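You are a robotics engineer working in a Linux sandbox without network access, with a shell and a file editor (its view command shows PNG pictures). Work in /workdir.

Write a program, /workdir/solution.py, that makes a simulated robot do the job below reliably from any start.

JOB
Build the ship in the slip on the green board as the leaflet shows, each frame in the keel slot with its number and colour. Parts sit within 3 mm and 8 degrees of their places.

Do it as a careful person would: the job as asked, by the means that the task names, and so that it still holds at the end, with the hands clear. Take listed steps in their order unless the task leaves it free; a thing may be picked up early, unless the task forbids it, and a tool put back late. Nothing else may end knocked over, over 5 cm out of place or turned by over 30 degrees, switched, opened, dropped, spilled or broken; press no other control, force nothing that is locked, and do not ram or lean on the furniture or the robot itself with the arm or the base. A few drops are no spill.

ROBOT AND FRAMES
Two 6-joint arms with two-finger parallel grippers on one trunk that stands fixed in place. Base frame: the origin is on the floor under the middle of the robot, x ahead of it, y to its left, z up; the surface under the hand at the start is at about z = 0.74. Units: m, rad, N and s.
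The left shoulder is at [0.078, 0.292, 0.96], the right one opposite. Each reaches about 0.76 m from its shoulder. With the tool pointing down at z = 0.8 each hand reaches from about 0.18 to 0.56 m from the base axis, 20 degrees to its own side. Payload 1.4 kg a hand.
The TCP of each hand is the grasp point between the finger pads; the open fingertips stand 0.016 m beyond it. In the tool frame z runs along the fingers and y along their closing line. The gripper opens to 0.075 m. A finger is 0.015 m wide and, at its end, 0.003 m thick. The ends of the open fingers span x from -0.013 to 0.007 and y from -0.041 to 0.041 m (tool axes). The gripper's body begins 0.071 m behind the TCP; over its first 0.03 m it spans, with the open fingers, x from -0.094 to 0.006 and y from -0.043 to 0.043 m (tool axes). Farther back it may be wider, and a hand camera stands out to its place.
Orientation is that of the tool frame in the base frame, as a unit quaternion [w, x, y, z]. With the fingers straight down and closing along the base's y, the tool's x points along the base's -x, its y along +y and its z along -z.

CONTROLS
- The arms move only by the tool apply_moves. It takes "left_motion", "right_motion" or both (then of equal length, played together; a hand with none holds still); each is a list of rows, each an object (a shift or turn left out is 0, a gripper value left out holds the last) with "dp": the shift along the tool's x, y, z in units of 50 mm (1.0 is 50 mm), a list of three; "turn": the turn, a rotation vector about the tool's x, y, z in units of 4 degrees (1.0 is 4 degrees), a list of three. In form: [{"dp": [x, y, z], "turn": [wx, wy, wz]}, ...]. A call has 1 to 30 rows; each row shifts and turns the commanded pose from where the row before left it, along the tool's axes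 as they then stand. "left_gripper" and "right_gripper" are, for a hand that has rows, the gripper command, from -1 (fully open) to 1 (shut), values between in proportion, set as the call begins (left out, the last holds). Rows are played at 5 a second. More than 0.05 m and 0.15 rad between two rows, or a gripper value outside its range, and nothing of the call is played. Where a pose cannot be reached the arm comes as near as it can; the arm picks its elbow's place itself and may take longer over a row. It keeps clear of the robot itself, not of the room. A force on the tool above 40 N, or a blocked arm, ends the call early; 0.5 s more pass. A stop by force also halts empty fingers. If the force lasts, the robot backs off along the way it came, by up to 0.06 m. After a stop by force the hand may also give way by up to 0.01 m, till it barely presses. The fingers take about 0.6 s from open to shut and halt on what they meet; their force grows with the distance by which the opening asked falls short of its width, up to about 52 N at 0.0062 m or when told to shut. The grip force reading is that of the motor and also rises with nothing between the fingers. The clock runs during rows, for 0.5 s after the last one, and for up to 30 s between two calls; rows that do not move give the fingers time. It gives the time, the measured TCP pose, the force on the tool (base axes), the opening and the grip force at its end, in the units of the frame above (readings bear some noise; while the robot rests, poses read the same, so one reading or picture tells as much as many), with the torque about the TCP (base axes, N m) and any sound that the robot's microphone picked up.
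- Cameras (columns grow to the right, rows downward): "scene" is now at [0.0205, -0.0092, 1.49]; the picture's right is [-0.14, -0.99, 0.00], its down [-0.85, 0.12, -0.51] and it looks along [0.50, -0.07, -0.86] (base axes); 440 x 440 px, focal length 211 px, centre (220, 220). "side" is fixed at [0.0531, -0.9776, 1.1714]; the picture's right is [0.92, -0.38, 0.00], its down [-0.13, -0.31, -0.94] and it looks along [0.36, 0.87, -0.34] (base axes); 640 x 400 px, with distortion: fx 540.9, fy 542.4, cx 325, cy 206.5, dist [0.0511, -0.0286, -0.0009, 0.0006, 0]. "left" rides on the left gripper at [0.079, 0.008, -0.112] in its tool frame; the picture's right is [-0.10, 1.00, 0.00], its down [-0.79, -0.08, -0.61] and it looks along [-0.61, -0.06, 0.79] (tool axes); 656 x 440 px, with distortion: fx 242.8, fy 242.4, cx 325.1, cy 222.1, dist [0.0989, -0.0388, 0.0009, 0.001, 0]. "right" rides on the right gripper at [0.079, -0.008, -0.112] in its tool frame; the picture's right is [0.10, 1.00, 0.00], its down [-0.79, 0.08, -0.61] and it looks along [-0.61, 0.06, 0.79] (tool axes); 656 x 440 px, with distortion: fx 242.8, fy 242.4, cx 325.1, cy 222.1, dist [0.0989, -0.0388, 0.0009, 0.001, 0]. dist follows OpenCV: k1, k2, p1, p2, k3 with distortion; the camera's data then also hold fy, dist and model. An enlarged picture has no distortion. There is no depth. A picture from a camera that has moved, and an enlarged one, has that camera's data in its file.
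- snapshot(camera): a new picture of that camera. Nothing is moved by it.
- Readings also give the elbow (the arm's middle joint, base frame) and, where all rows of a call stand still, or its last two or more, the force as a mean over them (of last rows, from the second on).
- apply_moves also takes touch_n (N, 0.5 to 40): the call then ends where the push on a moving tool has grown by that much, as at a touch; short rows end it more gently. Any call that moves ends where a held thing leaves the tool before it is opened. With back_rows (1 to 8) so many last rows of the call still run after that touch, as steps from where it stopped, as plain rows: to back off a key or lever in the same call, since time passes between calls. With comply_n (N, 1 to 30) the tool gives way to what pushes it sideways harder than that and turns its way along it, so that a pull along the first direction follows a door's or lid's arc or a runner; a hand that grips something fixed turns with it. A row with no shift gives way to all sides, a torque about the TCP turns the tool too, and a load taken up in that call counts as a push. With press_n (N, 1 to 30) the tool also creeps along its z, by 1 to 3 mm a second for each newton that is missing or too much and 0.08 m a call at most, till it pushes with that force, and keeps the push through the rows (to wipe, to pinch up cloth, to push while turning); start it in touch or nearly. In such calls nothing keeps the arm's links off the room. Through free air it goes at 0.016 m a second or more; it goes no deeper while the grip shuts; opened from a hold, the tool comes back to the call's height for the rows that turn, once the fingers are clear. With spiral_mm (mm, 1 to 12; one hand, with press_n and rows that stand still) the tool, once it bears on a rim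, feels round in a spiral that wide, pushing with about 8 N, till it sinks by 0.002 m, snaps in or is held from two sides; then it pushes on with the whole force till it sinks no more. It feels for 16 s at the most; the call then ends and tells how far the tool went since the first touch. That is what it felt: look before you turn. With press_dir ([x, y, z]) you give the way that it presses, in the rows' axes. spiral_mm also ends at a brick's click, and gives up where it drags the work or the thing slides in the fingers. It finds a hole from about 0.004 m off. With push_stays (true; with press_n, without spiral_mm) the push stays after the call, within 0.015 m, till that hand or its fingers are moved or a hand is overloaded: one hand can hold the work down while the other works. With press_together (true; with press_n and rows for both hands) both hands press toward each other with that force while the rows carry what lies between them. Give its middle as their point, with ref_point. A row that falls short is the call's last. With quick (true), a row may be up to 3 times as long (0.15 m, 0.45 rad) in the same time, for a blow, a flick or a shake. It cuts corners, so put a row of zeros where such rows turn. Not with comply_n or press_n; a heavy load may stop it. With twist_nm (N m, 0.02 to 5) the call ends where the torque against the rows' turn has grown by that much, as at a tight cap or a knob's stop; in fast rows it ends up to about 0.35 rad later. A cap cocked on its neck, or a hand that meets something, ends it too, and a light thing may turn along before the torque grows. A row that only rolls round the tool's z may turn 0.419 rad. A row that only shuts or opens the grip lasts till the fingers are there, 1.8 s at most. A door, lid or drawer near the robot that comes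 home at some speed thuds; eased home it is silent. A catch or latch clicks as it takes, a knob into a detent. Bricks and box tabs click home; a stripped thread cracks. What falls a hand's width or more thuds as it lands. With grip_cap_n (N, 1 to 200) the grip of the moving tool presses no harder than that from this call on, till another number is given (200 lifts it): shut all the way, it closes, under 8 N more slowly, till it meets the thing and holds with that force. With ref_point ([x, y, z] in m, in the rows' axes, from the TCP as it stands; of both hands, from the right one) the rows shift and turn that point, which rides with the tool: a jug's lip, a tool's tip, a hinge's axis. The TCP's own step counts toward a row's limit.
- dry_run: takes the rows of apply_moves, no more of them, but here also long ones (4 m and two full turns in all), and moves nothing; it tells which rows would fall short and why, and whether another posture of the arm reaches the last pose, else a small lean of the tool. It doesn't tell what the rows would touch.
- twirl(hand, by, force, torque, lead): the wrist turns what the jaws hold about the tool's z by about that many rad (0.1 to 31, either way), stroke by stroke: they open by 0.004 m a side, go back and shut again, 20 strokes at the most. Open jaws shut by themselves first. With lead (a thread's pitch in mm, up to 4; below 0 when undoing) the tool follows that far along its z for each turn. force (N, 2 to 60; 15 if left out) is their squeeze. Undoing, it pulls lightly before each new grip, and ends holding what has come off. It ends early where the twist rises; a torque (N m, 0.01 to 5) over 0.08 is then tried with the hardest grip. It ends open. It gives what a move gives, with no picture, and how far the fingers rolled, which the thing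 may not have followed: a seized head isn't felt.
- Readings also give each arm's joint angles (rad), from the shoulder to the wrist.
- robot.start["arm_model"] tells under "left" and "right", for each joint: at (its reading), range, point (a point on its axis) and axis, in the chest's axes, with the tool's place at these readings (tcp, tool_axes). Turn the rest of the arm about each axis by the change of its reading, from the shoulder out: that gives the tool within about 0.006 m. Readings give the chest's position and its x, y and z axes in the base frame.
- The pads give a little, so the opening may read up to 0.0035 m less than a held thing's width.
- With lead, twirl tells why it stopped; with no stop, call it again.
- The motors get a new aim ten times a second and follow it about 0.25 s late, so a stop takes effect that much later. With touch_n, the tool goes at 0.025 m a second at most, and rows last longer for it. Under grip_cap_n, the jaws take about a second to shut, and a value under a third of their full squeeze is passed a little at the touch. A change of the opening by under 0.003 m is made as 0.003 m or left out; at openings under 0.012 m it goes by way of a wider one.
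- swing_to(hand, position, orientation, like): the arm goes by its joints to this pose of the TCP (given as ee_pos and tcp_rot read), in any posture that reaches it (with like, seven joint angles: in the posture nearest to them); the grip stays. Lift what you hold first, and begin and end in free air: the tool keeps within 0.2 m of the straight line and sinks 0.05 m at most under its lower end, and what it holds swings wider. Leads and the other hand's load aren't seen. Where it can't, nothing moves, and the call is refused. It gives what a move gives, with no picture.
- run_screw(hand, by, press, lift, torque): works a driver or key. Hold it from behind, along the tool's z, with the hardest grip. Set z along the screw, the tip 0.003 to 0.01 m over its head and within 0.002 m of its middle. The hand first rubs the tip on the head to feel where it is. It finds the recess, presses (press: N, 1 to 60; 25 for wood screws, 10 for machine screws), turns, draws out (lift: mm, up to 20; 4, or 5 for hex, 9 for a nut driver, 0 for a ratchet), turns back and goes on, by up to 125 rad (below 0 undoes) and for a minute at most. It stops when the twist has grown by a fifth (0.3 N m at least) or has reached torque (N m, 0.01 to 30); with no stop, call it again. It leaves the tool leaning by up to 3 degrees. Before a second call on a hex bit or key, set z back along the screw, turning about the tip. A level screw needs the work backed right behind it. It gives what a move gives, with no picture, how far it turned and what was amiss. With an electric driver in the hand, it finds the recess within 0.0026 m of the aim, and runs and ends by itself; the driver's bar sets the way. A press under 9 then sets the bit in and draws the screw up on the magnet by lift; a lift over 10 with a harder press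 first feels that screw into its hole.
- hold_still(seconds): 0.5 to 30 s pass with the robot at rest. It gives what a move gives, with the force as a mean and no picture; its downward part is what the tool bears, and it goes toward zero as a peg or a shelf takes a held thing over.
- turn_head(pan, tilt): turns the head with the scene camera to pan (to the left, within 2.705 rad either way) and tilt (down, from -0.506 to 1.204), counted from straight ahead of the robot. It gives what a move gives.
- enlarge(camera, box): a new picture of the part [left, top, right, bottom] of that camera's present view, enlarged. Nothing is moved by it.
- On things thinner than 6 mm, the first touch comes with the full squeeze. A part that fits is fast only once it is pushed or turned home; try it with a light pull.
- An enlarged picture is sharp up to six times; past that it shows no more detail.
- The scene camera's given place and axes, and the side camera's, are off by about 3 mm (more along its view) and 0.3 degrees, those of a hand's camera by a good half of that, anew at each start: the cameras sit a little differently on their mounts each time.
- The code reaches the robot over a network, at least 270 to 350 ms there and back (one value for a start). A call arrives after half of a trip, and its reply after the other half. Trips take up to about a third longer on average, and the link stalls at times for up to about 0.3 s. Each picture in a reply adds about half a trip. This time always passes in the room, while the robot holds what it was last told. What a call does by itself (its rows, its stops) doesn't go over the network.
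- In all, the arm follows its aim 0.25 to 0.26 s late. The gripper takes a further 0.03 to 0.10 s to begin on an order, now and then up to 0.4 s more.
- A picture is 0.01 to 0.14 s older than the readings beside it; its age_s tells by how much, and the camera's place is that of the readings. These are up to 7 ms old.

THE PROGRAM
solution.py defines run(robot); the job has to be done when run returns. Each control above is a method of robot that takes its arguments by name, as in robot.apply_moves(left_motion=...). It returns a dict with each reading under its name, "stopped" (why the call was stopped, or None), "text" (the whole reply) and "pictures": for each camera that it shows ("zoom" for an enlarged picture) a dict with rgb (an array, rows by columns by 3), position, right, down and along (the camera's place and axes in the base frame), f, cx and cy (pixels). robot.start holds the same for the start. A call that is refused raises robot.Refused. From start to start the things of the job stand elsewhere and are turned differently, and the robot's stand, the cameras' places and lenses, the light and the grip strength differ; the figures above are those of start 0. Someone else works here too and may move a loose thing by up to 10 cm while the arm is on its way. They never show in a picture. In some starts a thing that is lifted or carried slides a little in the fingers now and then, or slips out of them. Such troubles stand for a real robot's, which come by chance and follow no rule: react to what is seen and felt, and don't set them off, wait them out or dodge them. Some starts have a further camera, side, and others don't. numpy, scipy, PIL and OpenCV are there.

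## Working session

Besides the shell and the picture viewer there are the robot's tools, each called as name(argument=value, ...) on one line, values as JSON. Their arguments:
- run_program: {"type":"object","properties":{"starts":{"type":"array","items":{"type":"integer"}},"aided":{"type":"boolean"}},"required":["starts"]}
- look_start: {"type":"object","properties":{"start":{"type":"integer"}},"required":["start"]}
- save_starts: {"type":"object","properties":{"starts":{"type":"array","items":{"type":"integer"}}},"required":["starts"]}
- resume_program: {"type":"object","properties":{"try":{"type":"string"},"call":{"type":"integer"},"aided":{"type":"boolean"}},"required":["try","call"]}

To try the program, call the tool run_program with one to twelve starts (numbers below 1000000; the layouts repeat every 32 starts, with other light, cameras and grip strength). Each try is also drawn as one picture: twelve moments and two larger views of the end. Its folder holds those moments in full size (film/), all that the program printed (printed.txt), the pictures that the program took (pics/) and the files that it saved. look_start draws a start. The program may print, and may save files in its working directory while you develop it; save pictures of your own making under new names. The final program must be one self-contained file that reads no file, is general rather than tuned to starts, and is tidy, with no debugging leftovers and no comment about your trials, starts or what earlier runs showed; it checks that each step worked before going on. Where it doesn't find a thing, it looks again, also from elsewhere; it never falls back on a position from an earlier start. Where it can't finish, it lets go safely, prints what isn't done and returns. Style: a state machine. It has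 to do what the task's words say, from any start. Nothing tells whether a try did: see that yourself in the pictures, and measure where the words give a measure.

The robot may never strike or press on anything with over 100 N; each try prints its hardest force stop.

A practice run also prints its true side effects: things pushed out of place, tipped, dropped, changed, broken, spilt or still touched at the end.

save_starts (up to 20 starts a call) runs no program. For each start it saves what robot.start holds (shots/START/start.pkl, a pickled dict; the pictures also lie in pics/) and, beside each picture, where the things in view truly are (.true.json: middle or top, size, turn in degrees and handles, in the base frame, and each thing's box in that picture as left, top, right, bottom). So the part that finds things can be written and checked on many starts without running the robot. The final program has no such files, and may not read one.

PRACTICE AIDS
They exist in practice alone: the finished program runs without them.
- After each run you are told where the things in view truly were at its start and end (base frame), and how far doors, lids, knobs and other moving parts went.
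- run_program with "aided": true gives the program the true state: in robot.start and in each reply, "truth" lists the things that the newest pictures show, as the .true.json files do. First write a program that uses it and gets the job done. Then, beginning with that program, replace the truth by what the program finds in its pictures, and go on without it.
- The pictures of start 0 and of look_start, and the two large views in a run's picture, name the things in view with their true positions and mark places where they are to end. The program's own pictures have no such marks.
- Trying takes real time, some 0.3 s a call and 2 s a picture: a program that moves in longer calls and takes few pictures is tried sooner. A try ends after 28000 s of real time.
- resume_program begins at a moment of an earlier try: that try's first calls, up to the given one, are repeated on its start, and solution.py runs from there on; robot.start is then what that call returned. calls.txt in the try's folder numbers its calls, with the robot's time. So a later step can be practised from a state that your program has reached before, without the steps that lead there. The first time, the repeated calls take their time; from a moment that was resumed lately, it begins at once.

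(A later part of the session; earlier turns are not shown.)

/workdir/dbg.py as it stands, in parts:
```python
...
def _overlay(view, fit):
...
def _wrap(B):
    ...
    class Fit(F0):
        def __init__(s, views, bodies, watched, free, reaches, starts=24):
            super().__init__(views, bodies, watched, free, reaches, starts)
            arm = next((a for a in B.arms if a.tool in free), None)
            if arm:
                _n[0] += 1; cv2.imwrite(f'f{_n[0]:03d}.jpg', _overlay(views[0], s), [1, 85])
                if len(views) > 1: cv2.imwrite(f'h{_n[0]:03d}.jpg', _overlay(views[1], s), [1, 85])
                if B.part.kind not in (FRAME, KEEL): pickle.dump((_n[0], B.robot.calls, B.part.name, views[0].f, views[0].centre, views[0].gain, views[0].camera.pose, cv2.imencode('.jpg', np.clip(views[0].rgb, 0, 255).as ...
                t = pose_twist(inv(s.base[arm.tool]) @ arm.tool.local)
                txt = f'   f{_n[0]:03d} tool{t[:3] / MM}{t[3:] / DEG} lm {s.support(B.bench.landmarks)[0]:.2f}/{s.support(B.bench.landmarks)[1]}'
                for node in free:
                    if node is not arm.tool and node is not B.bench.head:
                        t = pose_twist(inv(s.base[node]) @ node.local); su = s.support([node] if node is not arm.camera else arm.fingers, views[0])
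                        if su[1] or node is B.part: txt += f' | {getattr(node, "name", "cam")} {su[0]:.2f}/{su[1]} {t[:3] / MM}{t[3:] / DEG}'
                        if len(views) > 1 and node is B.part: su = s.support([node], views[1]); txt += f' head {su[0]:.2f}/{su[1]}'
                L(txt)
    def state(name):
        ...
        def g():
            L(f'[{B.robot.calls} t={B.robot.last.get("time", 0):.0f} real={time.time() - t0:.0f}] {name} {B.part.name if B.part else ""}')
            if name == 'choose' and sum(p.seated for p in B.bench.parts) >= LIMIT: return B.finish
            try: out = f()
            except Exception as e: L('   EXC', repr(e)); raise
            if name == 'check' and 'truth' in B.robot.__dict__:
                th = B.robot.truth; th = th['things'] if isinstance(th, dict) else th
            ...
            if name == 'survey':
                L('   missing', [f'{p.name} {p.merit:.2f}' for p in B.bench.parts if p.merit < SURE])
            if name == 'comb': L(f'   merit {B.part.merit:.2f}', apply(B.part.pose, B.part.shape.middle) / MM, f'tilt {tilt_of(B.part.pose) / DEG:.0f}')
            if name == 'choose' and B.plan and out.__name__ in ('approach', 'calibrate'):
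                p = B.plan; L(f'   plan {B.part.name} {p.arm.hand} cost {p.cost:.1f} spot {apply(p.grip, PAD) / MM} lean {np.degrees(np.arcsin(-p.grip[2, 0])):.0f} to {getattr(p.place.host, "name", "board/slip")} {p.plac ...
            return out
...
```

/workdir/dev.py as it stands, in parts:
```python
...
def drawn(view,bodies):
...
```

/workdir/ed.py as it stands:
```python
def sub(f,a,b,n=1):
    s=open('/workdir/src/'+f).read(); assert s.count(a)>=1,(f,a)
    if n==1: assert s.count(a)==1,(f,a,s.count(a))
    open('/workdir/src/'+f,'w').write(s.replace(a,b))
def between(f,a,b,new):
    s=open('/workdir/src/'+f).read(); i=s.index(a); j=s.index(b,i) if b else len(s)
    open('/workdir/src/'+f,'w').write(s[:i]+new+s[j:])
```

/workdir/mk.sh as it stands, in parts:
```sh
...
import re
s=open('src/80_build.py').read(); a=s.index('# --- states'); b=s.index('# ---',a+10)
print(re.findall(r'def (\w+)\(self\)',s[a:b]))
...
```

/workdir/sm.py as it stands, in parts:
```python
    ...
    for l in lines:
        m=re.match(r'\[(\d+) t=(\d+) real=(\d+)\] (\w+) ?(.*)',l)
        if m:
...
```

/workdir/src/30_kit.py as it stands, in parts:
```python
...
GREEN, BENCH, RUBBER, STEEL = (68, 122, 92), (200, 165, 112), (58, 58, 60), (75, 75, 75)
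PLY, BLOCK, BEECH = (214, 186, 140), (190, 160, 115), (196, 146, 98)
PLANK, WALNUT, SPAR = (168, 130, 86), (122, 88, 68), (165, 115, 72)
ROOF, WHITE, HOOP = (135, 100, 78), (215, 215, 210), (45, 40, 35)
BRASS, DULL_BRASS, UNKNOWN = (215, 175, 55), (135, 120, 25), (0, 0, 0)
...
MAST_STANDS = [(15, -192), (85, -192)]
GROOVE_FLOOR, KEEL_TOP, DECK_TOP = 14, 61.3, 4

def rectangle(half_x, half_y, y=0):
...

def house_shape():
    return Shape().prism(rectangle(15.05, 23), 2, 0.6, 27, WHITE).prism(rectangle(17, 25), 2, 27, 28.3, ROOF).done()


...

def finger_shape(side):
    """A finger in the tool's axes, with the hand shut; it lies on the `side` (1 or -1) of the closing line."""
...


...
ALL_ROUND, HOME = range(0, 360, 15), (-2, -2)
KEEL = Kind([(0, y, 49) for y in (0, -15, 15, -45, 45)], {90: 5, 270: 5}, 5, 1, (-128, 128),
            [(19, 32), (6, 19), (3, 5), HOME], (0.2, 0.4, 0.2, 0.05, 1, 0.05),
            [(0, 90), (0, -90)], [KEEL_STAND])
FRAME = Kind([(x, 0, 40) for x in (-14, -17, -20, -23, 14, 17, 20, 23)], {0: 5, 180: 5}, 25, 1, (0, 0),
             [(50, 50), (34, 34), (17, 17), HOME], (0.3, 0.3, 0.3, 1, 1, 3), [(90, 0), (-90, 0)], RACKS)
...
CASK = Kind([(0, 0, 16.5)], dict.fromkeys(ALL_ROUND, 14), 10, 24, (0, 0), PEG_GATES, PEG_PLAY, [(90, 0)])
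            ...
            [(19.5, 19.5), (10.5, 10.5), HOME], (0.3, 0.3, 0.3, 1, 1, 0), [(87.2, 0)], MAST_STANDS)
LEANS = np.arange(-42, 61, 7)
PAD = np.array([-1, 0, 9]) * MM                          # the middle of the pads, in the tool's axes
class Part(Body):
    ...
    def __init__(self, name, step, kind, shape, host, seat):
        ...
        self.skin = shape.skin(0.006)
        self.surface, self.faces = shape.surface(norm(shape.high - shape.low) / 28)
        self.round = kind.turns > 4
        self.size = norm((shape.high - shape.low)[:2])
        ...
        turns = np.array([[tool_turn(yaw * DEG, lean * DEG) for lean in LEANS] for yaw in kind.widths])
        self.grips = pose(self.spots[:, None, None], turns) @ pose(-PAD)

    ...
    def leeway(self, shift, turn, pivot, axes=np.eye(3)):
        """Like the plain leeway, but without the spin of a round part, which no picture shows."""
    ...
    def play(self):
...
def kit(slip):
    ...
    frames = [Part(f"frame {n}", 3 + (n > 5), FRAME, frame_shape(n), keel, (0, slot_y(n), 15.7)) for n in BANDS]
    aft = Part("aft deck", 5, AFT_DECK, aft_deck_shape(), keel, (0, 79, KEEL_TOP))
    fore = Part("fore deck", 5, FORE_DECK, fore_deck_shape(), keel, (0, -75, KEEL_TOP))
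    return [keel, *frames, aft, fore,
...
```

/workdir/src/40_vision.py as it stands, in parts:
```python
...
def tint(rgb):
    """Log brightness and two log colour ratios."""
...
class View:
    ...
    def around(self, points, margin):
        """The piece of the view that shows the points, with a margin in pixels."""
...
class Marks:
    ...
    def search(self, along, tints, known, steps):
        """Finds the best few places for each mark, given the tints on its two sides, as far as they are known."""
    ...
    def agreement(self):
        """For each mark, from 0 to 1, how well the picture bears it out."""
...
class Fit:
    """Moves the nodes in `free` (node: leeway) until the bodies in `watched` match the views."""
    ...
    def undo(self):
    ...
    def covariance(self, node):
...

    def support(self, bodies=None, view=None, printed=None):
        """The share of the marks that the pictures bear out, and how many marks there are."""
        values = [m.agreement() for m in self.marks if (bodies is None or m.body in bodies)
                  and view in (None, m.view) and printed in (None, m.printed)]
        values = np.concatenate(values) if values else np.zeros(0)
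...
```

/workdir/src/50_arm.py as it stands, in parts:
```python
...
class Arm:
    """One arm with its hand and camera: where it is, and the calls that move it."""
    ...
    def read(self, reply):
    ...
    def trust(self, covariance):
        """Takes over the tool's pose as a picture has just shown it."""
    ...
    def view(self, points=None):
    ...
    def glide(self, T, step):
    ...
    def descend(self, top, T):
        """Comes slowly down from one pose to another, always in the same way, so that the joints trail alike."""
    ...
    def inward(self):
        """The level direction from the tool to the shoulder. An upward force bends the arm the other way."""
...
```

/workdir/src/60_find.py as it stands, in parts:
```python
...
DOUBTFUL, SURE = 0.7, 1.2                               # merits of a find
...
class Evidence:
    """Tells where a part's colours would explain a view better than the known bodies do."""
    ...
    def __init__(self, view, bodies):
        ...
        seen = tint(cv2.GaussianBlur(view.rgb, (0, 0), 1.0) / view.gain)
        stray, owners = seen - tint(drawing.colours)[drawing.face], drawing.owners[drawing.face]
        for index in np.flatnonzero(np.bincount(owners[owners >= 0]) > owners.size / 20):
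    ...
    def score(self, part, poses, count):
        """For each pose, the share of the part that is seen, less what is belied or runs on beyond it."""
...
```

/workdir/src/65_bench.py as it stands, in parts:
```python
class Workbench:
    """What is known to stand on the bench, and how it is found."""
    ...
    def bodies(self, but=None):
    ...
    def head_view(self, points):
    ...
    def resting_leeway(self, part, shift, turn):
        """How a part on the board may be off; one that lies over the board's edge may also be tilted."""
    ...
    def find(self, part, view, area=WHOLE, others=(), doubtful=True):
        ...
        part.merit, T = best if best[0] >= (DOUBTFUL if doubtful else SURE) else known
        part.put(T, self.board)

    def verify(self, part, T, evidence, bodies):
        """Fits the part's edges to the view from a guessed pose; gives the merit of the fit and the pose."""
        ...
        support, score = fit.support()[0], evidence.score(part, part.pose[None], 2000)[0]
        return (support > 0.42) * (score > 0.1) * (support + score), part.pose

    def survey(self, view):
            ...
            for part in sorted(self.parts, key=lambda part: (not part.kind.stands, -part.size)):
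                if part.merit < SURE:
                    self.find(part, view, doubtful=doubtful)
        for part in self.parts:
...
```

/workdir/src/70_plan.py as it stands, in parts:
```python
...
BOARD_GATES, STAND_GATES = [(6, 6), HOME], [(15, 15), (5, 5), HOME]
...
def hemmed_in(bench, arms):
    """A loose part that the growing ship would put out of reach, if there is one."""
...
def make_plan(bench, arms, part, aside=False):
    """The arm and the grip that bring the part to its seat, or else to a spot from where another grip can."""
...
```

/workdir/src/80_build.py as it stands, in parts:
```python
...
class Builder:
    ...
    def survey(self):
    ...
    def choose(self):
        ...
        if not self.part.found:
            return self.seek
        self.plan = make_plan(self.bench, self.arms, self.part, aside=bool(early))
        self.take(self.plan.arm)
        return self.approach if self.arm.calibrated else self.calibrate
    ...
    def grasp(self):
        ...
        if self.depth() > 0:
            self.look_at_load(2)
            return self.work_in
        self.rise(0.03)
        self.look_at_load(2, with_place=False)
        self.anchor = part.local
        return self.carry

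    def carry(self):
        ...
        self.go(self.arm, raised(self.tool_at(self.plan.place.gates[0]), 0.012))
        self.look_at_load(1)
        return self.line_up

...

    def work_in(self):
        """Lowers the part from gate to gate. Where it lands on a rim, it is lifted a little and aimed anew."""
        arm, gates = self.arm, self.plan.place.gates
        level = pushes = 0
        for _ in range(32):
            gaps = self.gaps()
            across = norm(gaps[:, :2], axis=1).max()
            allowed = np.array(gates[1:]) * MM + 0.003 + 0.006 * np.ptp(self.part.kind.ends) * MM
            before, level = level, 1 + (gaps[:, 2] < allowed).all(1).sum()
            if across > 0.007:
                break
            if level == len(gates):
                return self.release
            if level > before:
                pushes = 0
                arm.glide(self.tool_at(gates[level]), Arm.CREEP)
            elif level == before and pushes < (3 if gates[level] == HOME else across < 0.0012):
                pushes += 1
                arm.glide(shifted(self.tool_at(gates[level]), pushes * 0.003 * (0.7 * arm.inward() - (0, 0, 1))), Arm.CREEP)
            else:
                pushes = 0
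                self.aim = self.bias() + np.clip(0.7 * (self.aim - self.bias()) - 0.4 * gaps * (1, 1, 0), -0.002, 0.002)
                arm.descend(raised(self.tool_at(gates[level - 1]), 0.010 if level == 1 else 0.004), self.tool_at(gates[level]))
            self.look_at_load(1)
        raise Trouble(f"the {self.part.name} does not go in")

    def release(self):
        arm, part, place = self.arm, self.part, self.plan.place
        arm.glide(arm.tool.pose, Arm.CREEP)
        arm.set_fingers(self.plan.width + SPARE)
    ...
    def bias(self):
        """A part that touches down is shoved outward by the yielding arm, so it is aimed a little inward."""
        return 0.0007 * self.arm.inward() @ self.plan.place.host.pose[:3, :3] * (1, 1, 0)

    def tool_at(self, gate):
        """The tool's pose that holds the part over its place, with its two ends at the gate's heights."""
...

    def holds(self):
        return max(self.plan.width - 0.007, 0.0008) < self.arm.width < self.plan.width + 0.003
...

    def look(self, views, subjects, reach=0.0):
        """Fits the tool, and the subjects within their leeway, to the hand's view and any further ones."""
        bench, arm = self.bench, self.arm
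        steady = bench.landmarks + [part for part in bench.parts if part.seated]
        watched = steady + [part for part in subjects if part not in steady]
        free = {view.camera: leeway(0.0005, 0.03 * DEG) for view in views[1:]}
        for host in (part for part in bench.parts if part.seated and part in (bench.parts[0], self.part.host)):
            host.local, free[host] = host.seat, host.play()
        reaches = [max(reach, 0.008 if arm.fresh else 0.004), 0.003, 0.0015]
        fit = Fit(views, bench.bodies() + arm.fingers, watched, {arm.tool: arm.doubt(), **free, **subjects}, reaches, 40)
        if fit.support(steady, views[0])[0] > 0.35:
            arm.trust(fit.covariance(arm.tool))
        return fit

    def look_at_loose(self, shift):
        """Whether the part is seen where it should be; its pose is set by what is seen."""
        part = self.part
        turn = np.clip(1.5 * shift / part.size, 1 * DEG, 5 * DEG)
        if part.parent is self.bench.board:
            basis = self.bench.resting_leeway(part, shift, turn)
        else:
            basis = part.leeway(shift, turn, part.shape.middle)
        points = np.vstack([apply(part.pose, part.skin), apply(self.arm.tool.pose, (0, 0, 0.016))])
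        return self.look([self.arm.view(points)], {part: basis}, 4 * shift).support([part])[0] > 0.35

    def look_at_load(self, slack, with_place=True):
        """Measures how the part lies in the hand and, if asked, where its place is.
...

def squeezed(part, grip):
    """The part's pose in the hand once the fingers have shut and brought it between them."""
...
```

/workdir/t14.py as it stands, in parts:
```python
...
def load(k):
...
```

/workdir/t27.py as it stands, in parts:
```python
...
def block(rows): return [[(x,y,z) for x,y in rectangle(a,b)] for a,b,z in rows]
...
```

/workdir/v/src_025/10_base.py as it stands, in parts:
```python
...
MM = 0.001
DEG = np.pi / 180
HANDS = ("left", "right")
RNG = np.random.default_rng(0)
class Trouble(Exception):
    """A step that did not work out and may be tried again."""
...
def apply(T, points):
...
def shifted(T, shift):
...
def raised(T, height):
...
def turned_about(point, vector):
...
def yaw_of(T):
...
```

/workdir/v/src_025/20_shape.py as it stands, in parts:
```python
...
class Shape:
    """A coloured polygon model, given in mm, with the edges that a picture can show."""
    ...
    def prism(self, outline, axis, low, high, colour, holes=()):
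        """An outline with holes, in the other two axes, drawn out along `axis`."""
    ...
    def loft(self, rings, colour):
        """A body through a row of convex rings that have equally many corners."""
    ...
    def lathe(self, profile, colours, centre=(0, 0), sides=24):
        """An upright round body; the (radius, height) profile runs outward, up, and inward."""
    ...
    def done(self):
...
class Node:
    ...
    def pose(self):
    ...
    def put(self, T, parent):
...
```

```bash
cd /workdir && cp -r src v/src_026 && cat > v/e1.py <<'EOF'
import sys; sys.path.insert(0,'/workdir')
from ed import *
K='30_kit.py'
between(K,'def house_shape():','def finger_shape(','''def block(levels):
    """Rings for a lofted block, from rows of its half width, half length and height."""
    return [[(x, y, z) for x, y in rectangle(half_x, half_y)] for half_x, half_y, z in levels]


def house_shape():
    shape = Shape().loft(block([(14.1, 22, 0), (15.1, 23, 1), (15.1, 23, 26)]), WHITE)
    return shape.loft(block([(16.1, 24, 26), (17.1, 25, 27), (17.1, 25, 28), (16.1, 24, 29)]), ROOF).done()


def grating_shape():
    shape = Shape().loft(block([(14.1, 14.1, 0), (15.1, 15.1, 1), (15.1, 15.1, 20.9)]), WALNUT)
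    for centre in itertools.product((-9, -3, 3, 9), repeat=2):
        shape.prism(np.add(rectangle(1.85, 1.85), centre), 2, 20.9, 21, HOOP)
    return shape.done()


def cask_shape():
    lower = [(0, 0), (5.68, 0), (6.22, 1), (6.7, 5.05), (6.8, 6.25)]
    profile = lower + [(7.23, 10)] + [(r, 20 - z) for r, z in lower[::-1]]
    return Shape().lathe(profile, [SPAR] * 3 + [HOOP, SPAR, SPAR, HOOP, SPAR, SPAR, BEECH]).done()


def capstan_shape():
    profile = [(0, 0), (7.4, 0), (8.33, 1), (8.33, 5.7), (6.74, 9), (6.16, 14.9), (8.57, 17), (8.57, 19.85), (0, 22)]
    return Shape().lathe(profile, [DULL_BRASS] * 7 + [BRASS]).done()


def mast_shape():
    profile = [(0, 0), (2.94, 0), (3.87, 1.5), (4, 95.4), (9.08, 98.8), (9.08, 100.8), (2.69, 100.8), (2.11, 137.8),
               (2.77, 139.2), (1.96, 141), (0, 141)]
    return Shape().lathe(profile, [SPAR] * 3 + [WALNUT] * 3 + [SPAR] * 4).done()


''')
sub(K,'GROOVE_FLOOR, KEEL_TOP, DECK_TOP = 14, 61.3, 4','GROOVE_FLOOR, KEEL_TOP, DECK_LEVEL, DECK_TOP = 14, 61.3, 61.8, 4')
sub(K,'(0, 79, KEEL_TOP)','(0, 79, DECK_LEVEL)'); sub(K,'(0, -75, KEEL_TOP)','(0, -75, DECK_LEVEL)')
B='80_build.py'
between(B,'    def work_in(self):','    def release(self):','''    def work_in(self):
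        """Lowers the part from gate to gate. Where it lands on a rim, it is lifted a little and aimed anew."""
        arm, gates = self.arm, self.plan.place.gates
        level = pushes = hops = 0
        for _ in range(36):
            gaps = self.gaps()
            across = norm(gaps[:, :2], axis=1).max()
            allowed = np.array(gates[1:]) * MM + 0.003 + self.part.long * (0.0012 + 0.0008 * bool(pushes))
            before, level = level, 1 + (gaps[:, 2] < allowed).all(1).sum()
            if across > 0.007:
                break
            if level == len(gates):
                return self.release
            if level > before:
                pushes = hops = 0
                arm.glide(self.pressed(level, 0, gaps), Arm.CREEP)
            elif level == before and pushes < (3 if gates[level] == HOME else across < 0.0012):
                pushes += 1
                arm.glide(self.pressed(level, pushes, gaps), Arm.CREEP)
            else:
                pushes, hops = 0, hops + 1
                groping = RNG.normal(0, np.clip(hops - 3, 0, 5) * 0.00015, 3)
                change = 0.7 * (self.aim - self.bias()) - 0.4 * gaps + groping
                self.aim = self.bias() + np.clip(change, -0.002, 0.002) * (1, 1, 0)
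                arm.descend(raised(self.tool_at(gates[level - 1]), 0.010 if level == 1 else 0.004), self.tool_at(gates[level]))
            self.look_at_load(1)
        raise Trouble(f"the {self.part.name} does not go in")

''')
sub(B,'''        return 0.0007 * self.arm.inward()''','''        return 0.001 * self.arm.inward()''')
sub(B,'''    def holds(self):''','''    def pressed(self, level, pushes, gaps):
        """The tool's aim for pressing the part through a gate. It slants inward, or the part would wedge itself."""
        gates = np.array(self.plan.place.gates) * MM
        lead = min(0.2 * np.min(gates[level - 1] - gates[level]), 0.003) * (level == len(gates) - 1)
        down = max(0.002 + 0.003 * pushes - np.max(gaps[:, 2] - gates[level]), 0)
        return shifted(self.tool_at(gates[level] / MM), (lead + 0.002 * pushes) * self.arm.inward() - (0, 0, down))

    def holds(self):''')
between(B,'    def look(self, views, subjects','    def look_at_loose','''    def look(self, views, subjects, reach=0.0):
        """Fits the tool, and the subjects within their leeway, to the hand's view and any further ones.

        After a long move, or if the view shows too little that stands still, the hand's whole picture is added.
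        """
        bench, arm = self.bench, self.arm
        steady = bench.landmarks + [part for part in bench.parts if part.seated]
        watched = steady + [part for part in subjects if part not in steady]
        free = {view.camera: leeway(0.0005, 0.03 * DEG) for view in views if view.camera is not arm.camera}
        for host in (part for part in bench.parts if part.seated and part in (bench.parts[0], self.part.host)):
            host.local, free[host] = host.seat, host.play()
        for wide in (False, True)[arm.fresh:]:
            reaches = [max(reach, 0.008 if wide else 0.004), 0.003, 0.0015]
            doubt = arm.doubt() * (2 if wide and not arm.fresh else 1)
            own = views[:1] + ([arm.view()] if wide else [])
            fit = Fit(own + views[1:], bench.bodies() + arm.fingers, watched, {arm.tool: doubt, **free, **subjects}, reaches, 40)
            support, count = fit.support(steady, own)
            if support > 0.35 and support * count > 40:
                arm.trust(fit.covariance(arm.tool))
                return fit
            fit.undo()
        raise Trouble(f"the {arm.hand} camera does not make out the board")

''')
between(B,'    def look_at_load(self','def squeezed(','''    def look_at_load(self, slack=0, with_place=True):
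        """Measures how the part lies in the hand and, if asked, where its place is.

        With slack, or if it is not seen where it was, it may have slid in the fingers. A long part swivels
        between the pads, which the head's camera sees better than the hand's.
        """
        arm, part, place = self.arm, self.part, self.plan.place
        if not self.holds():
            raise Trouble(f"the {part.name} has left the hand")
        points = apply(part.pose, part.skin)
        if with_place:
            points = np.vstack([points, apply(place.host.pose @ place.local, part.skin)])
        views = [arm.view(points)] + ([self.bench.head_view(points)] if part.long else [])
        hand, results = inv(self.anchor), []
        shift, turn = np.array([0.6, 0.25, 0.6]) * MM, np.array([0.4, 1 + part.long, 0.6]) * DEG
        for scale in (1 + slack, 8):
            part.local = self.anchor
            basis = part.leeway(scale * shift, scale * turn, apply(hand, PAD), hand[:3, :3])
            fit = self.look(views, {part: basis}, scale * 0.002 + 0.004 * part.long)
            support, count = fit.support([part], views[:1])
            moved = np.abs(fit.x[fit.spans[part]]).max() * scale > 2 - part.long
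            results.append((support - 0.06 * len(results), part.local, moved or slack))
            if support > 0.5 and not slack:
                break
        support, part.local, moved = max(results, key=lambda result: result[0])
        if support < 0.25 and count > 20:
            part.local = self.anchor
            raise Trouble(f"the {part.name} is not seen in the hand")
        if moved:
            self.anchor = part.local


''')
s=open('/workdir/src/'+B).read()
s=s.replace('''            self.look_at_load(2)
            return self.work_in''','''            self.look_at_load(1)
            return self.work_in''').replace('''        self.look_at_load(2, with_place=False)
        self.anchor = part.local
''','''        self.look_at_load(1, with_place=False)
''').replace('''0.012))
        self.look_at_load(1)''','''0.012))
        self.look_at_load(slack=1)''').replace('''            self.look_at_load(1)
            if norm''','''            self.look_at_load()
            if norm''').replace('''            self.look_at_load(1)
        raise''','''            self.look_at_load()
        raise''').replace('self.look_at_load(1','self.look_at_load(slack=1')
s=s.replace('''        return self.look([self.arm.view(points)], {part: basis}, 4 * shift).support([part])[0] > 0.35''','''        views = [self.arm.view(points)]
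        return self.look(views, {part: basis}, 4 * shift).support([part], views)[0] > 0.35''')
s=s.replace('''            return self.seek
        return self.grasp if pose_gap''','''            return self.seek
        part.merit = max(part.merit, SURE)
        return self.grasp if pose_gap''')
open('/workdir/src/'+B,'w').write(s)
sub(K,'''        self.round = kind.turns > 4''','''        self.round, self.long = kind.turns > 4, any(kind.ends)''')
V='40_vision.py'
sub(V,'def support(self, bodies=None, view=None, printed=None):','def support(self, bodies=None, views=None):')
sub(V,'''        values = [m.agreement() for m in self.marks if (bodies is None or m.body in bodies)
                  and view in (None, m.view) and printed in (None, m.printed)]''','''        values = [m.agreement() for m in self.marks if m.body in (bodies or [m.body]) and m.view in (views or [m.view])]''')
sub('65_bench.py','''                if part.merit < SURE:
                    self.find''','''                if part.merit < SURE and not part.seated:
                    self.find''')
EOF
python3 v/e1.py && grep -n "look_at_load\|printed" src/80_build.py src/65_bench.py; grep -n "support(" src/*.py dbg.py
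```

```text
src/80_build.py:106:            self.look_at_load(slack=1)
src/80_build.py:109:        self.look_at_load(slack=1, with_place=False)
src/80_build.py:115:        self.look_at_load(slack=1)
src/80_build.py:124:            self.look_at_load()
src/80_build.py:154:            self.look_at_load()
src/80_build.py:344:    def look_at_load(self, slack=0, with_place=True):
src/40_vision.py:302:    def support(self, bodies=None, views=None):
src/65_bench.py:59:        if min(fit.support([self.board])[0], fit.support([self.slip])[0]) < 0.35:
src/65_bench.py:107:        support, score = fit.support()[0], evidence.score(part, part.pose[None], 2000)[0]
src/80_build.py:70:            if fit.support(bench.landmarks)[0] > 0.42:
src/80_build.py:325:            support, count = fit.support(steady, own)
src/80_build.py:342:        return self.look(views, {part: basis}, 4 * shift).support([part], views)[0] > 0.35
src/80_build.py:363:            support, count = fit.support([part], views[:1])
dbg.py:43:                txt = f'   f{_n[0]:03d} tool{t[:3] / MM}{t[3:] / DEG} lm {s.support(B.bench.landmarks)[0]:.2f}/{s.support(B.bench.landmarks)[1]}'
dbg.py:46:                        t = pose_twist(inv(s.base[node]) @ node.local); su = s.support([node] if node is not arm.camera else arm.fingers, views[0])
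dbg.py:48:                        if len(views) > 1 and node is B.part: su = s.support([node], views[1]); txt += f' head {su[0]:.2f}/{su[1]}'
```

```bash
cd /workdir && python3 - <<'EOF'
s=open('dbg.py').read()
s=s.replace("else arm.fingers, views[0])","else arm.fingers, views[:1])")
s=s.replace("if len(views) > 1 and node is B.part: su = s.support([node], views[1]); txt","if views[-1].camera is not arm.camera and node is B.part: su = s.support([node], views[-1:]); txt")
s=s.replace("if len(views) > 1: cv2.imwrite(f'h{_n[0]:03d}.jpg', _overlay(views[1], s), [1, 85])","for v in views[1:]: cv2.imwrite(f'{\"w\" if v.camera is arm.camera else \"h\"}{_n[0]:03d}.jpg', _overlay(v, s), [1, 85])")
s=s.replace("""txt = f'   f{_n[0]:03d} tool{t[:3] / MM}{t[3:] / DEG} lm {s.support(B.bench.landmarks)[0]:.2f}/{s.support(B.bench.landmarks)[1]}'""","""st = s.support(B.bench.landmarks + [p for p in B.bench.parts if p.seated], [v for v in views if v.camera is arm.camera])
                txt = f'   f{_n[0]:03d} v{len(views)} tool{t[:3] / MM}{t[3:] / DEG} st {st[0]:.2f}/{st[1]}'""")
s=s.replace("real={time.time() - t0:.0f}]","real={time.time() - t0:.0f} cpu={time.process_time():.0f}]")
s=s.replace("if p.merit < SURE]","if p.merit < SURE and not p.seated]")
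s=s.replace("if B.part.kind not in (FRAME, KEEL): pickle.dump","if B.part.kind not in (FRAME, KEEL) and 0: pickle.dump")
open('dbg.py','w').write(s)
s=open('sm.py').read()
s=s.replace(r"real=(\d+)\] (\w+)",r"real=(\d+)(?: cpu=\d+)?\] (\w+)")
open('sm.py','w').write(s)
import re,glob,numpy as np
v=[]
for d in glob.glob('runs/026*/log.txt'):
    st=None
    for l in open(d):
        m=re.match(r'\[.*\] (\w+) ?(.*)',l)
        if m: st=m[1],m[2]
        m=re.search(r'lm ([\d.]+)/(\d+)',l)
        if m and st[0] in('approach','grasp','comb'): v.append((float(m[1]),int(m[2]),st,d,l[:8]))
a=np.array([x[:2] for x in v]); print(len(a),np.percentile(a[:,0],[0,1,5,20,50]),np.percentile(a[:,0]*a[:,1],[0,1,5,20,50]))
for x in v:
    if x[0]<=.35 or x[0]*x[1]<=40: print(x)
EOF
cat dev.py | head -60; cat t18.py
```

```text
252 [0.59   0.62   0.6855 0.77   0.86  ] [ 22.33    64.9247 117.803  196.092  302.275 ]
(0.77, 29, ('approach', 'aft deck'), 'runs/026_start4/log.txt', '   f149 ')
(0.75, 47, ('grasp', 'aft deck'), 'runs/026_start4/log.txt', '   f150 ')
import glob, json, pickle, sys, time, os
exec(compile(''.join(open(f).read() for f in sorted(glob.glob('/workdir/src/[0-8]*.py'))),'lib','exec'))
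from mont import mont
np.set_printoptions(precision=2,suppress=True,linewidth=200)
def loadpic(f):
    d=json.load(open(f.replace('.png','.json'))); d['rgb']=cv2.imread(f)[:,:,::-1].copy()
    if 'dist' in d:
        K=np.array([[d['f'],0,d['cx']-.5],[0,d['fy'],d['cy']-.5],[0,0,1]]); K2=K.copy(); K2[1,1]=d['f']
        d['rgb']=cv2.undistort(d['rgb'],K,np.array(d['dist']),None,K2)
    return d
def overlay(view,fit,s=1.0,crop=None):
    im=cv2.resize(np.clip(view.rgb,0,255).astype(np.uint8)[:,:,::-1],None,fx=s,fy=s,interpolation=cv2.INTER_CUBIC)
    for m in fit.marks:
        if m.view is not view: continue
        for p,a in zip(view.project(apply(m.body.pose,m.own)),m.agreement()):
            c=(0,0,255) if a<0.4 else ((255,255,0) if m.printed else (255,0,0))
            x,y=np.rint((p+.5)*s-.5).astype(int); im[max(y,0):y+2,max(x,0):x+2]=c
    if crop: im=im[int(crop[1]*s):int(crop[3]*s),int(crop[0]*s):int(crop[2]*s)]
    return im
def drawn(view,bodies):
    d=Drawing(view,bodies); return np.clip(d.colours[d.face]*view.gain,0,255).astype(np.uint8)[:,:,::-1]
def plot(Y,w=600,h=230):
    Y=np.array(Y); im=np.full((h,w,3),255,np.uint8); lo,hi=Y.min(),Y.max(); f=lambda v:(h-10-(v-lo)/(hi-lo)*(h-20))
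    st=10**np.floor(np.log10(hi-lo)); st/=2 if (hi-lo)/st<3 else 1
    for v in np.arange(np.ceil(lo/st)*st,hi,st): cv2.line(im,(0,int(f(v))),(w,int(f(v))),(220,)*3); cv2.putText(im,f'{v:.1f}',(0,int(f(v))),0,.4,(0,0,0))
    for y,c in zip(Y.T,[(0,0,255),(0,160,0),(255,0,0),(0,160,255),(200,0,200),(0,0,0)]):
        cv2.polylines(im,[np.c_[np.linspace(30,w-5,len(y)),f(y)].astype(np.int32)],False,c,1,cv2.LINE_AA)
    return im
from t14 import *
class R: pass
for k in map(int,sys.argv[1:]):
    view,W,f=load(k); W.survey(view); r=R(); r.start=pickle.load(open(f'shots/{k}/start.pkl','rb')); arms=[Arm(r,h) for h in HANDS]; out=[]; t0=time.time()
    for p in W.parts:
        s=p.name.replace('frame ','f')+':'
        try:
            for n in range(3):
                pl=make_plan(W,arms,p); T=p.pose@pl.grip; D=pl.place.host.pose@pl.place.local@pl.grip
                lean=np.degrees(np.arcsin(-pl.grip[2,0]))
                s+=f"{pl.arm.hand[0].upper()}{pl.cost:.0f}/{lean:.0f}"
                p.put(pl.place.host.pose@pl.place.local,pl.place.host)
                if pl.place.host is p.host: break
                s+='>' if pl.place.gates is BOARD_GATES else '>>'
        except Trouble as e: s+='FAIL'; p.put(p.host.pose@p.seat,p.host)
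        p.merit=2; out.append(s)
    print(k,f'{time.time()-t0:.0f}s',' '.join(out),flush=True)
```

```bash
cd /workdir && sed -i 's/if support > 0.35 and support \* count > 40:/if support > 0.45 and support * count > 40:/' src/80_build.py && cat t14.py && cat > t29.py <<'EOF'
from t14 import *
class R: pass
for k in map(int,sys.argv[1:]):
    view,W,f=load(k); W.survey(view)
    pickle.dump((W.board.pose,{p.name:(p.pose,p.merit) for p in W.parts}),open(f'v/surv{k}.pkl','wb'))
    print(k,W.board.pose[:3,3])
    for p in W.parts[10:17]: print('  ',p.name,f'{p.merit:.2f}',apply(p.pose,p.shape.middle)*1000,p.pose[:3,2],f'{yaw_of(p.pose)/DEG:.0f}')
    if k==2:
        for p in W.parts[14:16]:
            v=view.around(apply(p.pose,p.shape.corners),90); cv2.imwrite(f'v/c{p.name[0]}.png',np.hstack([cv2.resize(np.clip(v.rgb,0,255).astype(np.uint8)[:,:,::-1],None,fx=2,fy=2),cv2.resize(drawn(v,W.bodies()),None,fx=2,fy=2)]))
EOF
time python3 t29.py 2 11 14 7; python3 mont.py v/o.png 1 1 v/cf.png v/cn.png
```

```text
from dev import *
def truth(k):
    import re
    return {t['name']:t for t in json.load(open(f'shots/{k}/pics/000_scene.true.json'))['things']}
NUM='one two three four five six seven eight nine'.split()
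NAMES={'keel':'plywood keel','aft deck':'aft deck','fore deck':'fore deck','deckhouse':'white deckhouse','grating':'cargo grating','capstan':'brass capstan','far cask':'water cask','near cask':'water cask',**{f'frame {i+1}':f'number {n} frame' for i,n in enumerate(NUM)}}
def load(k):
    L=pickle.load(open(glob.glob(f'runs/01[01]_start{k}/log.pkl')[0],'rb'))
    cam=Node(camera_pose(L['whole'])); whole=View(L['whole'],cam); W=Workbench(None); W.board.local,_=guess_board(whole)
    view=View(joined(L['tiles'][::-1]),cam)
    f=Fit([view],W.bodies(),[W.board,W.slip],{W.board:leeway((.006,.006,0),(0,0,.5*DEG)),cam:leeway((.003,.003,.005),.3*DEG)},[.015,.006,.003],60)
    return view,W,f
if __name__=='__main__':
  for k in map(int,sys.argv[1:]):
    t0=time.time(); view,W,f=load(k); tr=truth(k); out=[]
    off=W.board.pose[:3,3]-(np.array(tr['plywood keel']['centre'])+(.14,.01,0)) if 'plywood keel' in tr else np.zeros(3); off[2]=0
    M={}; f0=W.find
    def ff(p,*a,**k): f0(p,*a,**k); M[p]=p.merit
    W.find=ff; W.survey(view)
    for p in W.parts:
        m=M[p]; t=tr.get(NAMES.get(p.name)); err=norm(apply(p.pose,p.shape.middle)-t['centre']-off)*1000 if t and 'cask' not in p.name else 0
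        if m<1.2 or err>3 or tilt_of(p.pose)>.1: out.append(f"{p.name}:{m:.2f}"+(f'({err:.0f}mm)' if err>3 and m else '')+(f' tilt{tilt_of(p.pose)/DEG:.0f}' if tilt_of(p.pose)>.1 else '')+';')
    print(k,f'{f.support([W.board])[0]:.2f} {f.support([W.slip])[0]:.2f} {time.time()-t0:.0f}s',' '.join(out))
    cv2.imwrite(f'v/s{k}.png',overlay(view,Fit([view],W.bodies(),W.known_parts(),{},[.002])))
2 [ 0.52 -0.08  0.74]
   aft deck 1.51 [ 612.37 -387.92  754.81] [0.01 0.   1.  ] 2
   fore deck 1.59 [ 422.51 -368.54  754.94] [-0.  0.  1.] 74
   deckhouse 1.41 [ 428.43 -138.44  759.5 ] [-0.  0.  1.] 147
   grating 1.65 [ 429.3  -266.    755.49] [-0.  0.  1.] 119
   far cask 0.00 [ 0.  0. 10.] [0. 0. 1.] -0
   near cask 0.00 [ 0.  0. 10.] [0. 0. 1.] -0
   capstan 1.36 [ 398.23 -501.11  755.99] [-0.  0.  1.] -17
11 [ 0.52 -0.08  0.74]
   aft deck 1.41 [ 613.75 -436.84  755.57] [ 0.01 -0.    1.  ] 154
   fore deck 1.63 [ 476.68 -398.01  754.96] [0. 0. 1.] -0
   deckhouse 1.61 [ 333.9  -349.97  758.82] [-0.04 -0.01  1.  ] -46
   grating 1.70 [ 386.71 -452.68  755.48] [-0.  0.  1.] 75
   far cask 1.54 [389.43 127.73 755.  ] [-0.  0.  1.] -111
   near cask 0.00 [ 0.  0. 10.] [0. 0. 1.] 0
   capstan 1.28 [ 298.06 -467.23  751.35] [-0.01 -0.    1.  ] 138
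14 [0.52 0.02 0.74]
   aft deck 1.41 [ 598.14 -368.21  755.33] [ 0.01 -0.01  1.  ] 102
   fore deck 0.00 [ 0.   -1.25  9.95] [0. 0. 1.] -0
   deckhouse 1.73 [327.34  -4.07 758.63] [-0.01 -0.    1.  ] -122
   grating 1.82 [ 335.78 -116.81  755.65] [0.01 0.   1.  ] 133
   far cask 1.61 [503.94 209.82 754.99] [-0. -0.  1.] -130
   near cask 0.00 [ 0.  0. 10.] [0. 0. 1.] -0
   capstan 1.27 [411.75 -35.39 756.  ] [0. 0. 1.] 81
7 [ 0.37 -0.09  0.74]
   aft deck 1.34 [ 465.54 -397.27  755.43] [-0.01 -0.01  1.  ] -126
   fore deck 1.57 [ 326.83 -400.33  754.94] [-0. -0.  1.] -0
   deckhouse 0.00 [ 0.   0.  14.5] [0. 0. 1.] -0
   grating 1.54 [ 330.15 -274.16  755.49] [-0.  0.  1.] -7
   far cask 1.42 [ 264.75 -340.8   754.99] [0. 0. 1.] 61
   near cask 1.46 [312.68 115.96 754.99] [-0. -0.  1.] 36
   capstan 1.05 [ 415.23 -270.26  755.99] [0. 0. 1.] -107
real	1m1.644s
user	1m1.653s
sys	0m0.511s
```

View /workdir/v/o.png

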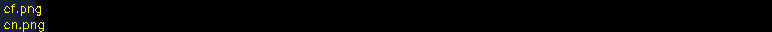

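```bash
cd /workdir && cat > t30.py <<'EOF'
from t14 import *
ims=[]
for k in map(int,sys.argv[1:]):
    view,W,f=load(k); im=np.clip(view.rgb,0,255).astype(np.uint8)[:,:,::-1]; print(im.shape); cv2.imwrite(f'v/s{k}.png',im)
EOF
python3 t30.py 2 11 14; python3 mont.py v/o.png 1 0.75 v/s2.png v/s11.png v/s14.png
```

```text
(550, 1145, 3)
(546, 1135, 3)
(532, 1141, 3)
```

View /workdir/v/o.png

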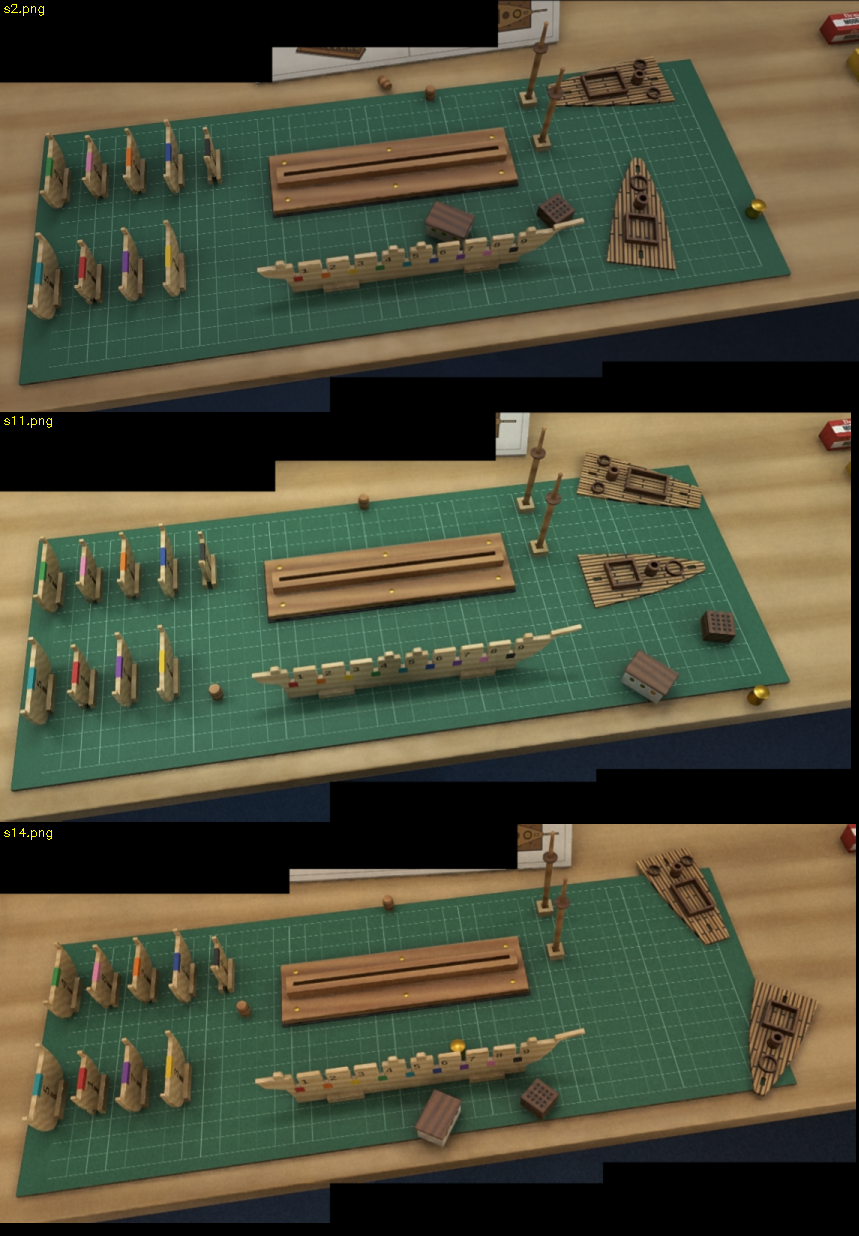

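```bash
cd /workdir && python3 - <<'EOF'
from ed import *
sub('60_find.py','''        stray, owners = seen - tint(drawing.colours)[drawing.face], drawing.owners[drawing.face]''','''        colours = np.where(drawing.colours.any(1, keepdims=True), drawing.colours, np.float32(BENCH))
        stray, owners = seen - tint(colours)[drawing.face], drawing.owners[drawing.face]''')
EOF
(python3 t14.py 0 1 2 3 4 5 6 7 > v/a.txt &  python3 t14.py 8 9 10 11 12 13 14 15 > v/b.txt; wait); cat v/a.txt v/b.txt
```

```text
0 0.76 0.85 10s 
1 0.74 0.85 15s aft deck:0.99; grating:1.55(3mm) tilt14; capstan:1.19;
2 0.72 0.84 14s near cask:1.01 tilt90;
3 0.74 0.85 10s 
4 0.75 0.86 12s aft deck:1.13(5mm); fore deck:1.09(5mm);
5 0.75 0.87 13s aft deck:1.19; capstan:1.16;
6 0.72 0.82 10s aft deck:1.15;
7 0.75 0.84 14s deckhouse:0.00; capstan:1.06;
8 0.75 0.79 12s 
9 0.75 0.85 10s 
10 0.75 0.85 13s aft deck:1.03(7mm); fore deck:1.04; grating:1.37(6mm) tilt13;
11 0.73 0.84 14s near cask:1.14;
12 0.77 0.87 14s grating:1.68(4mm) tilt9; near cask:1.09; capstan:1.52(5mm);
13 0.72 0.86 13s deckhouse:1.07 tilt12; grating:1.30(5mm) tilt8;
14 0.71 0.84 16s fore deck:1.08; near cask:1.13; fore mast:0.00;
15 0.77 0.84 10s fore deck:1.16; grating:1.68(4mm) tilt10;
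```

```bash
cd /workdir && cat > t31.py <<'EOF'
from t14 import *
for k in map(int,sys.argv[1:]):
    view,W,f=load(k); out=[]
    for p in W.parts[-2:]:
        bodies=W.bodies(but=p); ev=Evidence(view,bodies)
        for st in MAST_STANDS:
            T=W.board.pose@pose((st[0]*MM,st[1]*MM,0)); p.put(T,W.board)
            piece=view.around(apply(T,p.shape.corners),40); shift=.002
            fit=Fit([piece],bodies+[p],[p],{p:W.resting_leeway(p,shift,.1)},[.006,.003,.002],30)
            out.append(f'{fit.support()[0]:.2f}/{fit.support()[1]} {ev.score(p,p.pose[None],2000)[0]:.2f}')
        break
    print(k,out)
EOF
python3 t31.py 14 10 13 1 2 0 9 7
```

```text
14 ['0.82/72 0.82', '0.84/75 0.43']
10 ['0.85/69 0.88', '0.81/76 0.69']
13 ['0.87/73 0.71', '0.85/78 0.51']
1 ['0.86/74 0.65', '0.85/78 0.33']
2 ['0.68/75 0.68', '0.86/77 -0.02']
0 ['0.87/74 0.62', '0.88/77 0.51']
9 ['0.87/75 0.76', '0.83/76 0.34']
7 ['0.78/69 0.65', '0.83/71 0.45']
```

```bash
cd /workdir && python3 - <<'EOF'
from ed import *
sub('65_bench.py','''        return (support > 0.42) * (score > 0.1) * (support + score), part.pose''','''        return (support > (0.42 if score > 0.1 else 0.75)) * (support + max(score, 0.1)), part.pose''')
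EOF
cat > t32.py <<'EOF'
from t14 import *
for k in map(int,sys.argv[1:]):
    view,W,f=load(k); W.survey(view)
    pickle.dump((W.board.pose,{p.name:(p.pose,p.merit) for p in W.parts}),open(f'v/surv{k}.pkl','wb'))
    print(k,[f'{p.name} {p.merit:.2f} {apply(p.pose,p.shape.middle)*1000} {p.pose[:3,2]}' for p in W.parts if p.merit<SURE],flush=True)
EOF
(python3 t32.py 0 1 2 3 4 5 6 7 > v/a.txt &  python3 t32.py 8 9 10 11 12 13 14 15 > v/b.txt; wait); cat v/a.txt v/b.txt
```

```text
0 []
1 ['aft deck 1.02 [ 649.19 -354.23  752.4 ] [ 0.05 -0.01  1.  ]']
2 ['near cask 1.03 [664.41 -96.24 747.07] [ 0.92  0.4  -0.  ]']
3 []
4 ['aft deck 1.14 [ 609.18 -458.3   751.35] [0.06 0.01 1.  ]', 'fore deck 1.08 [ 393.16 -586.93  750.3 ] [-0.   -0.05  1.  ]']
5 ['capstan 1.17 [ 428.74 -328.79  756.  ] [0. 0. 1.]']
6 ['aft deck 1.09 [ 592.78 -366.02  754.63] [ 0.06 -0.01  1.  ]']
7 ['deckhouse 0.00 [-0.   0.  14.5] [0. 0. 1.]', 'capstan 1.06 [ 415.33 -270.24  755.99] [0. 0. 1.]']
8 []
9 ['aft deck 1.18 [ 509.71 -590.15  755.07] [ 0.01 -0.01  1.  ]']
10 ['aft deck 1.08 [ 618.71 -375.94  749.65] [0.06 0.01 1.  ]', 'fore deck 1.09 [ 357.6  -412.51  755.43] [ 0.01 -0.07  1.  ]']
11 ['near cask 1.17 [634.23 -69.99 754.74] [0.03 0.02 1.  ]']
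12 ['near cask 1.15 [ 560.71 -128.53  750.6 ] [ 0. -0.  1.]']
13 ['deckhouse 1.11 [ 307.16 -427.48  757.02] [-0.2   0.02  0.98]']
14 ['fore deck 1.09 [ 371.95 -404.73  755.27] [0.01 0.01 1.  ]', 'near cask 1.05 [638.63  26.06 755.74] [-0.01  0.01  1.  ]']
15 ['fore deck 1.18 [ 409.4  -487.28  755.11] [0.01 0.   1.  ]']
```

```bash
cd /workdir && python3 - <<'EOF'
from ed import *
K='30_kit.py'
sub(K,'LEANS = np.arange(-42, 61, 7)','LEANS = np.arange(-63, 64, 7)')
sub(K,'''        self.grips = pose(self.spots[:, None, None], turns) @ pose(-PAD)''','''        shallow = self.round * np.clip(np.abs(LEANS) - 28, 0, 14) * 0.00025       # keeps the tips off the board
        self.grips = pose(self.spots[:, None, None], turns) @ pose(-PAD - np.outer(shallow, (0, 0, 1)))''')
sub('65_bench.py','''        part.put(T, self.board)

    def verify''','''        if part.kind is CASK and T[0, 2] > 0.5:         # its ends are alike; the nearer one is taken for its top
            T = T @ turned_about(part.shape.middle, (np.pi, 0, 0))
        part.put(T, self.board)

    def verify''')
EOF
cat > t33.py <<'EOF'
from dev import *
class R: pass
def world(k):
    W=Workbench(None); B,P=pickle.load(open(f'v/surv{k}.pkl','rb')); W.board.local=B
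    for p in W.parts:
        T,p.merit=P[p.name]
        if p.kind is CASK and T[0,2]>.5: T=T@turned_about(p.shape.middle,(np.pi,0,0))
        p.put(T,W.board)
    r=R(); r.start=pickle.load(open(f'shots/{k}/start.pkl','rb')); return W,[Arm(r,h) for h in HANDS]
def desc(pl):
    lean=np.degrees(np.arcsin(-pl.grip[2,0])); return f"{pl.arm.hand[0].upper()}{pl.cost:.0f}/{lean:.0f}"
if __name__=='__main__':
  for k in map(int,sys.argv[1:]):
    W,arms=world(k); out=[]; t0=time.time(); fetched=[]
    while True:
        p=hemmed_in(W,arms)
        if not p or p in fetched: break
        try:
            pl=make_plan(W,arms,p,True); p.put(pl.place.host.pose@pl.place.local,pl.place.host); out.append(f'[early {p.name} {desc(pl)} to {p.pose[:3,3]} {p.pose[:3,2]}]')
        except Trouble: out.append(f'[early {p.name} FAIL]')
        fetched.append(p)
    out.append(f'{time.time()-t0:.0f}s')
    for p in W.parts:
        s=p.name.replace('frame ','f')+':'
        try:
            if not p.found: raise Trouble
            for n in range(3):
                pl=make_plan(W,arms,p); s+=desc(pl)
                p.put(pl.place.host.pose@pl.place.local,pl.place.host)
                if pl.place.host is p.host: break
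                s+='>' if pl.place.gates is BOARD_GATES else '>>'
        except Trouble as e: s+='FAIL'; p.put(p.host.pose@p.seat,p.host)
        p.merit=2; p.seated=True; out.append(s)
    print(k,f'{time.time()-t0:.0f}s',' '.join(out),flush=True)
EOF
(python3 t33.py 2 14 > v/a.txt &  python3 t33.py 11 12 > v/b.txt; wait); cat v/a.txt v/b.txt
```

```text
2 8s [early far cask R20/35 to [ 0.35 -0.2   0.74] [0. 0. 1.]] 4s keel:R2/21 f1:L2/35 f2:L2/35 f3:L2/35 f4:L2/35 f5:L3/42 f6:L4/49 f7:L5/56 f8:L12/63 f9:R6/56 aft deck:R6/28 fore deck:R3/-0 deckhouse:L6/35 grating:R4/-7 far cask:R6/35 near cask:FAIL capstan:R3/-0 aft mast:R3/35 fore mast:R2/28
14 17s [early near cask L21/42 to [0.34 0.04 0.74] [0. 0. 1.]] 4s keel:L4/28 f1:L2/35 f2:L2/28 f3:L2/28 f4:L2/28 f5:L2/28 f6:L2/35 f7:L2/35 f8:L3/42 f9:L4/49 aft deck:R21/28>R6/28 fore deck:R4/14 deckhouse:L3/21 grating:R8/-21 far cask:L6/35 near cask:L5/21 capstan:R4/21 aft mast:R4/42 fore mast:R3/35
11 11s [early near cask R21/42 to [ 0.34 -0.24  0.74] [0. 0. 1.]] 4s keel:R2/21 f1:L2/35 f2:L2/35 f3:L2/35 f4:L2/35 f5:L3/42 f6:L4/49 f7:L5/56 f8:L12/63 f9:L15/28>>R4/49 aft deck:R19/28>R5/21 fore deck:R2/14 deckhouse:R6/35 grating:R4/-7 far cask:R6/35 near cask:R5/21 capstan:R4/-0 aft mast:R3/35 fore mast:R2/28
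12 7s 2s keel:R1/7 f1:L4/21 f2:L2/28 f3:R4/21 f4:L2/35 f5:L15/7>>R4/21 f6:R3/42 f7:R6/28 f8:R13/63 f9:R3/35 aft deck:R2/14 fore deck:R2/7 deckhouse:R2/7 grating:R8/-28 far cask:R4/7 near cask:R8/35 capstan:R4/-0 aft mast:R1/14 fore mast:R1/14
```

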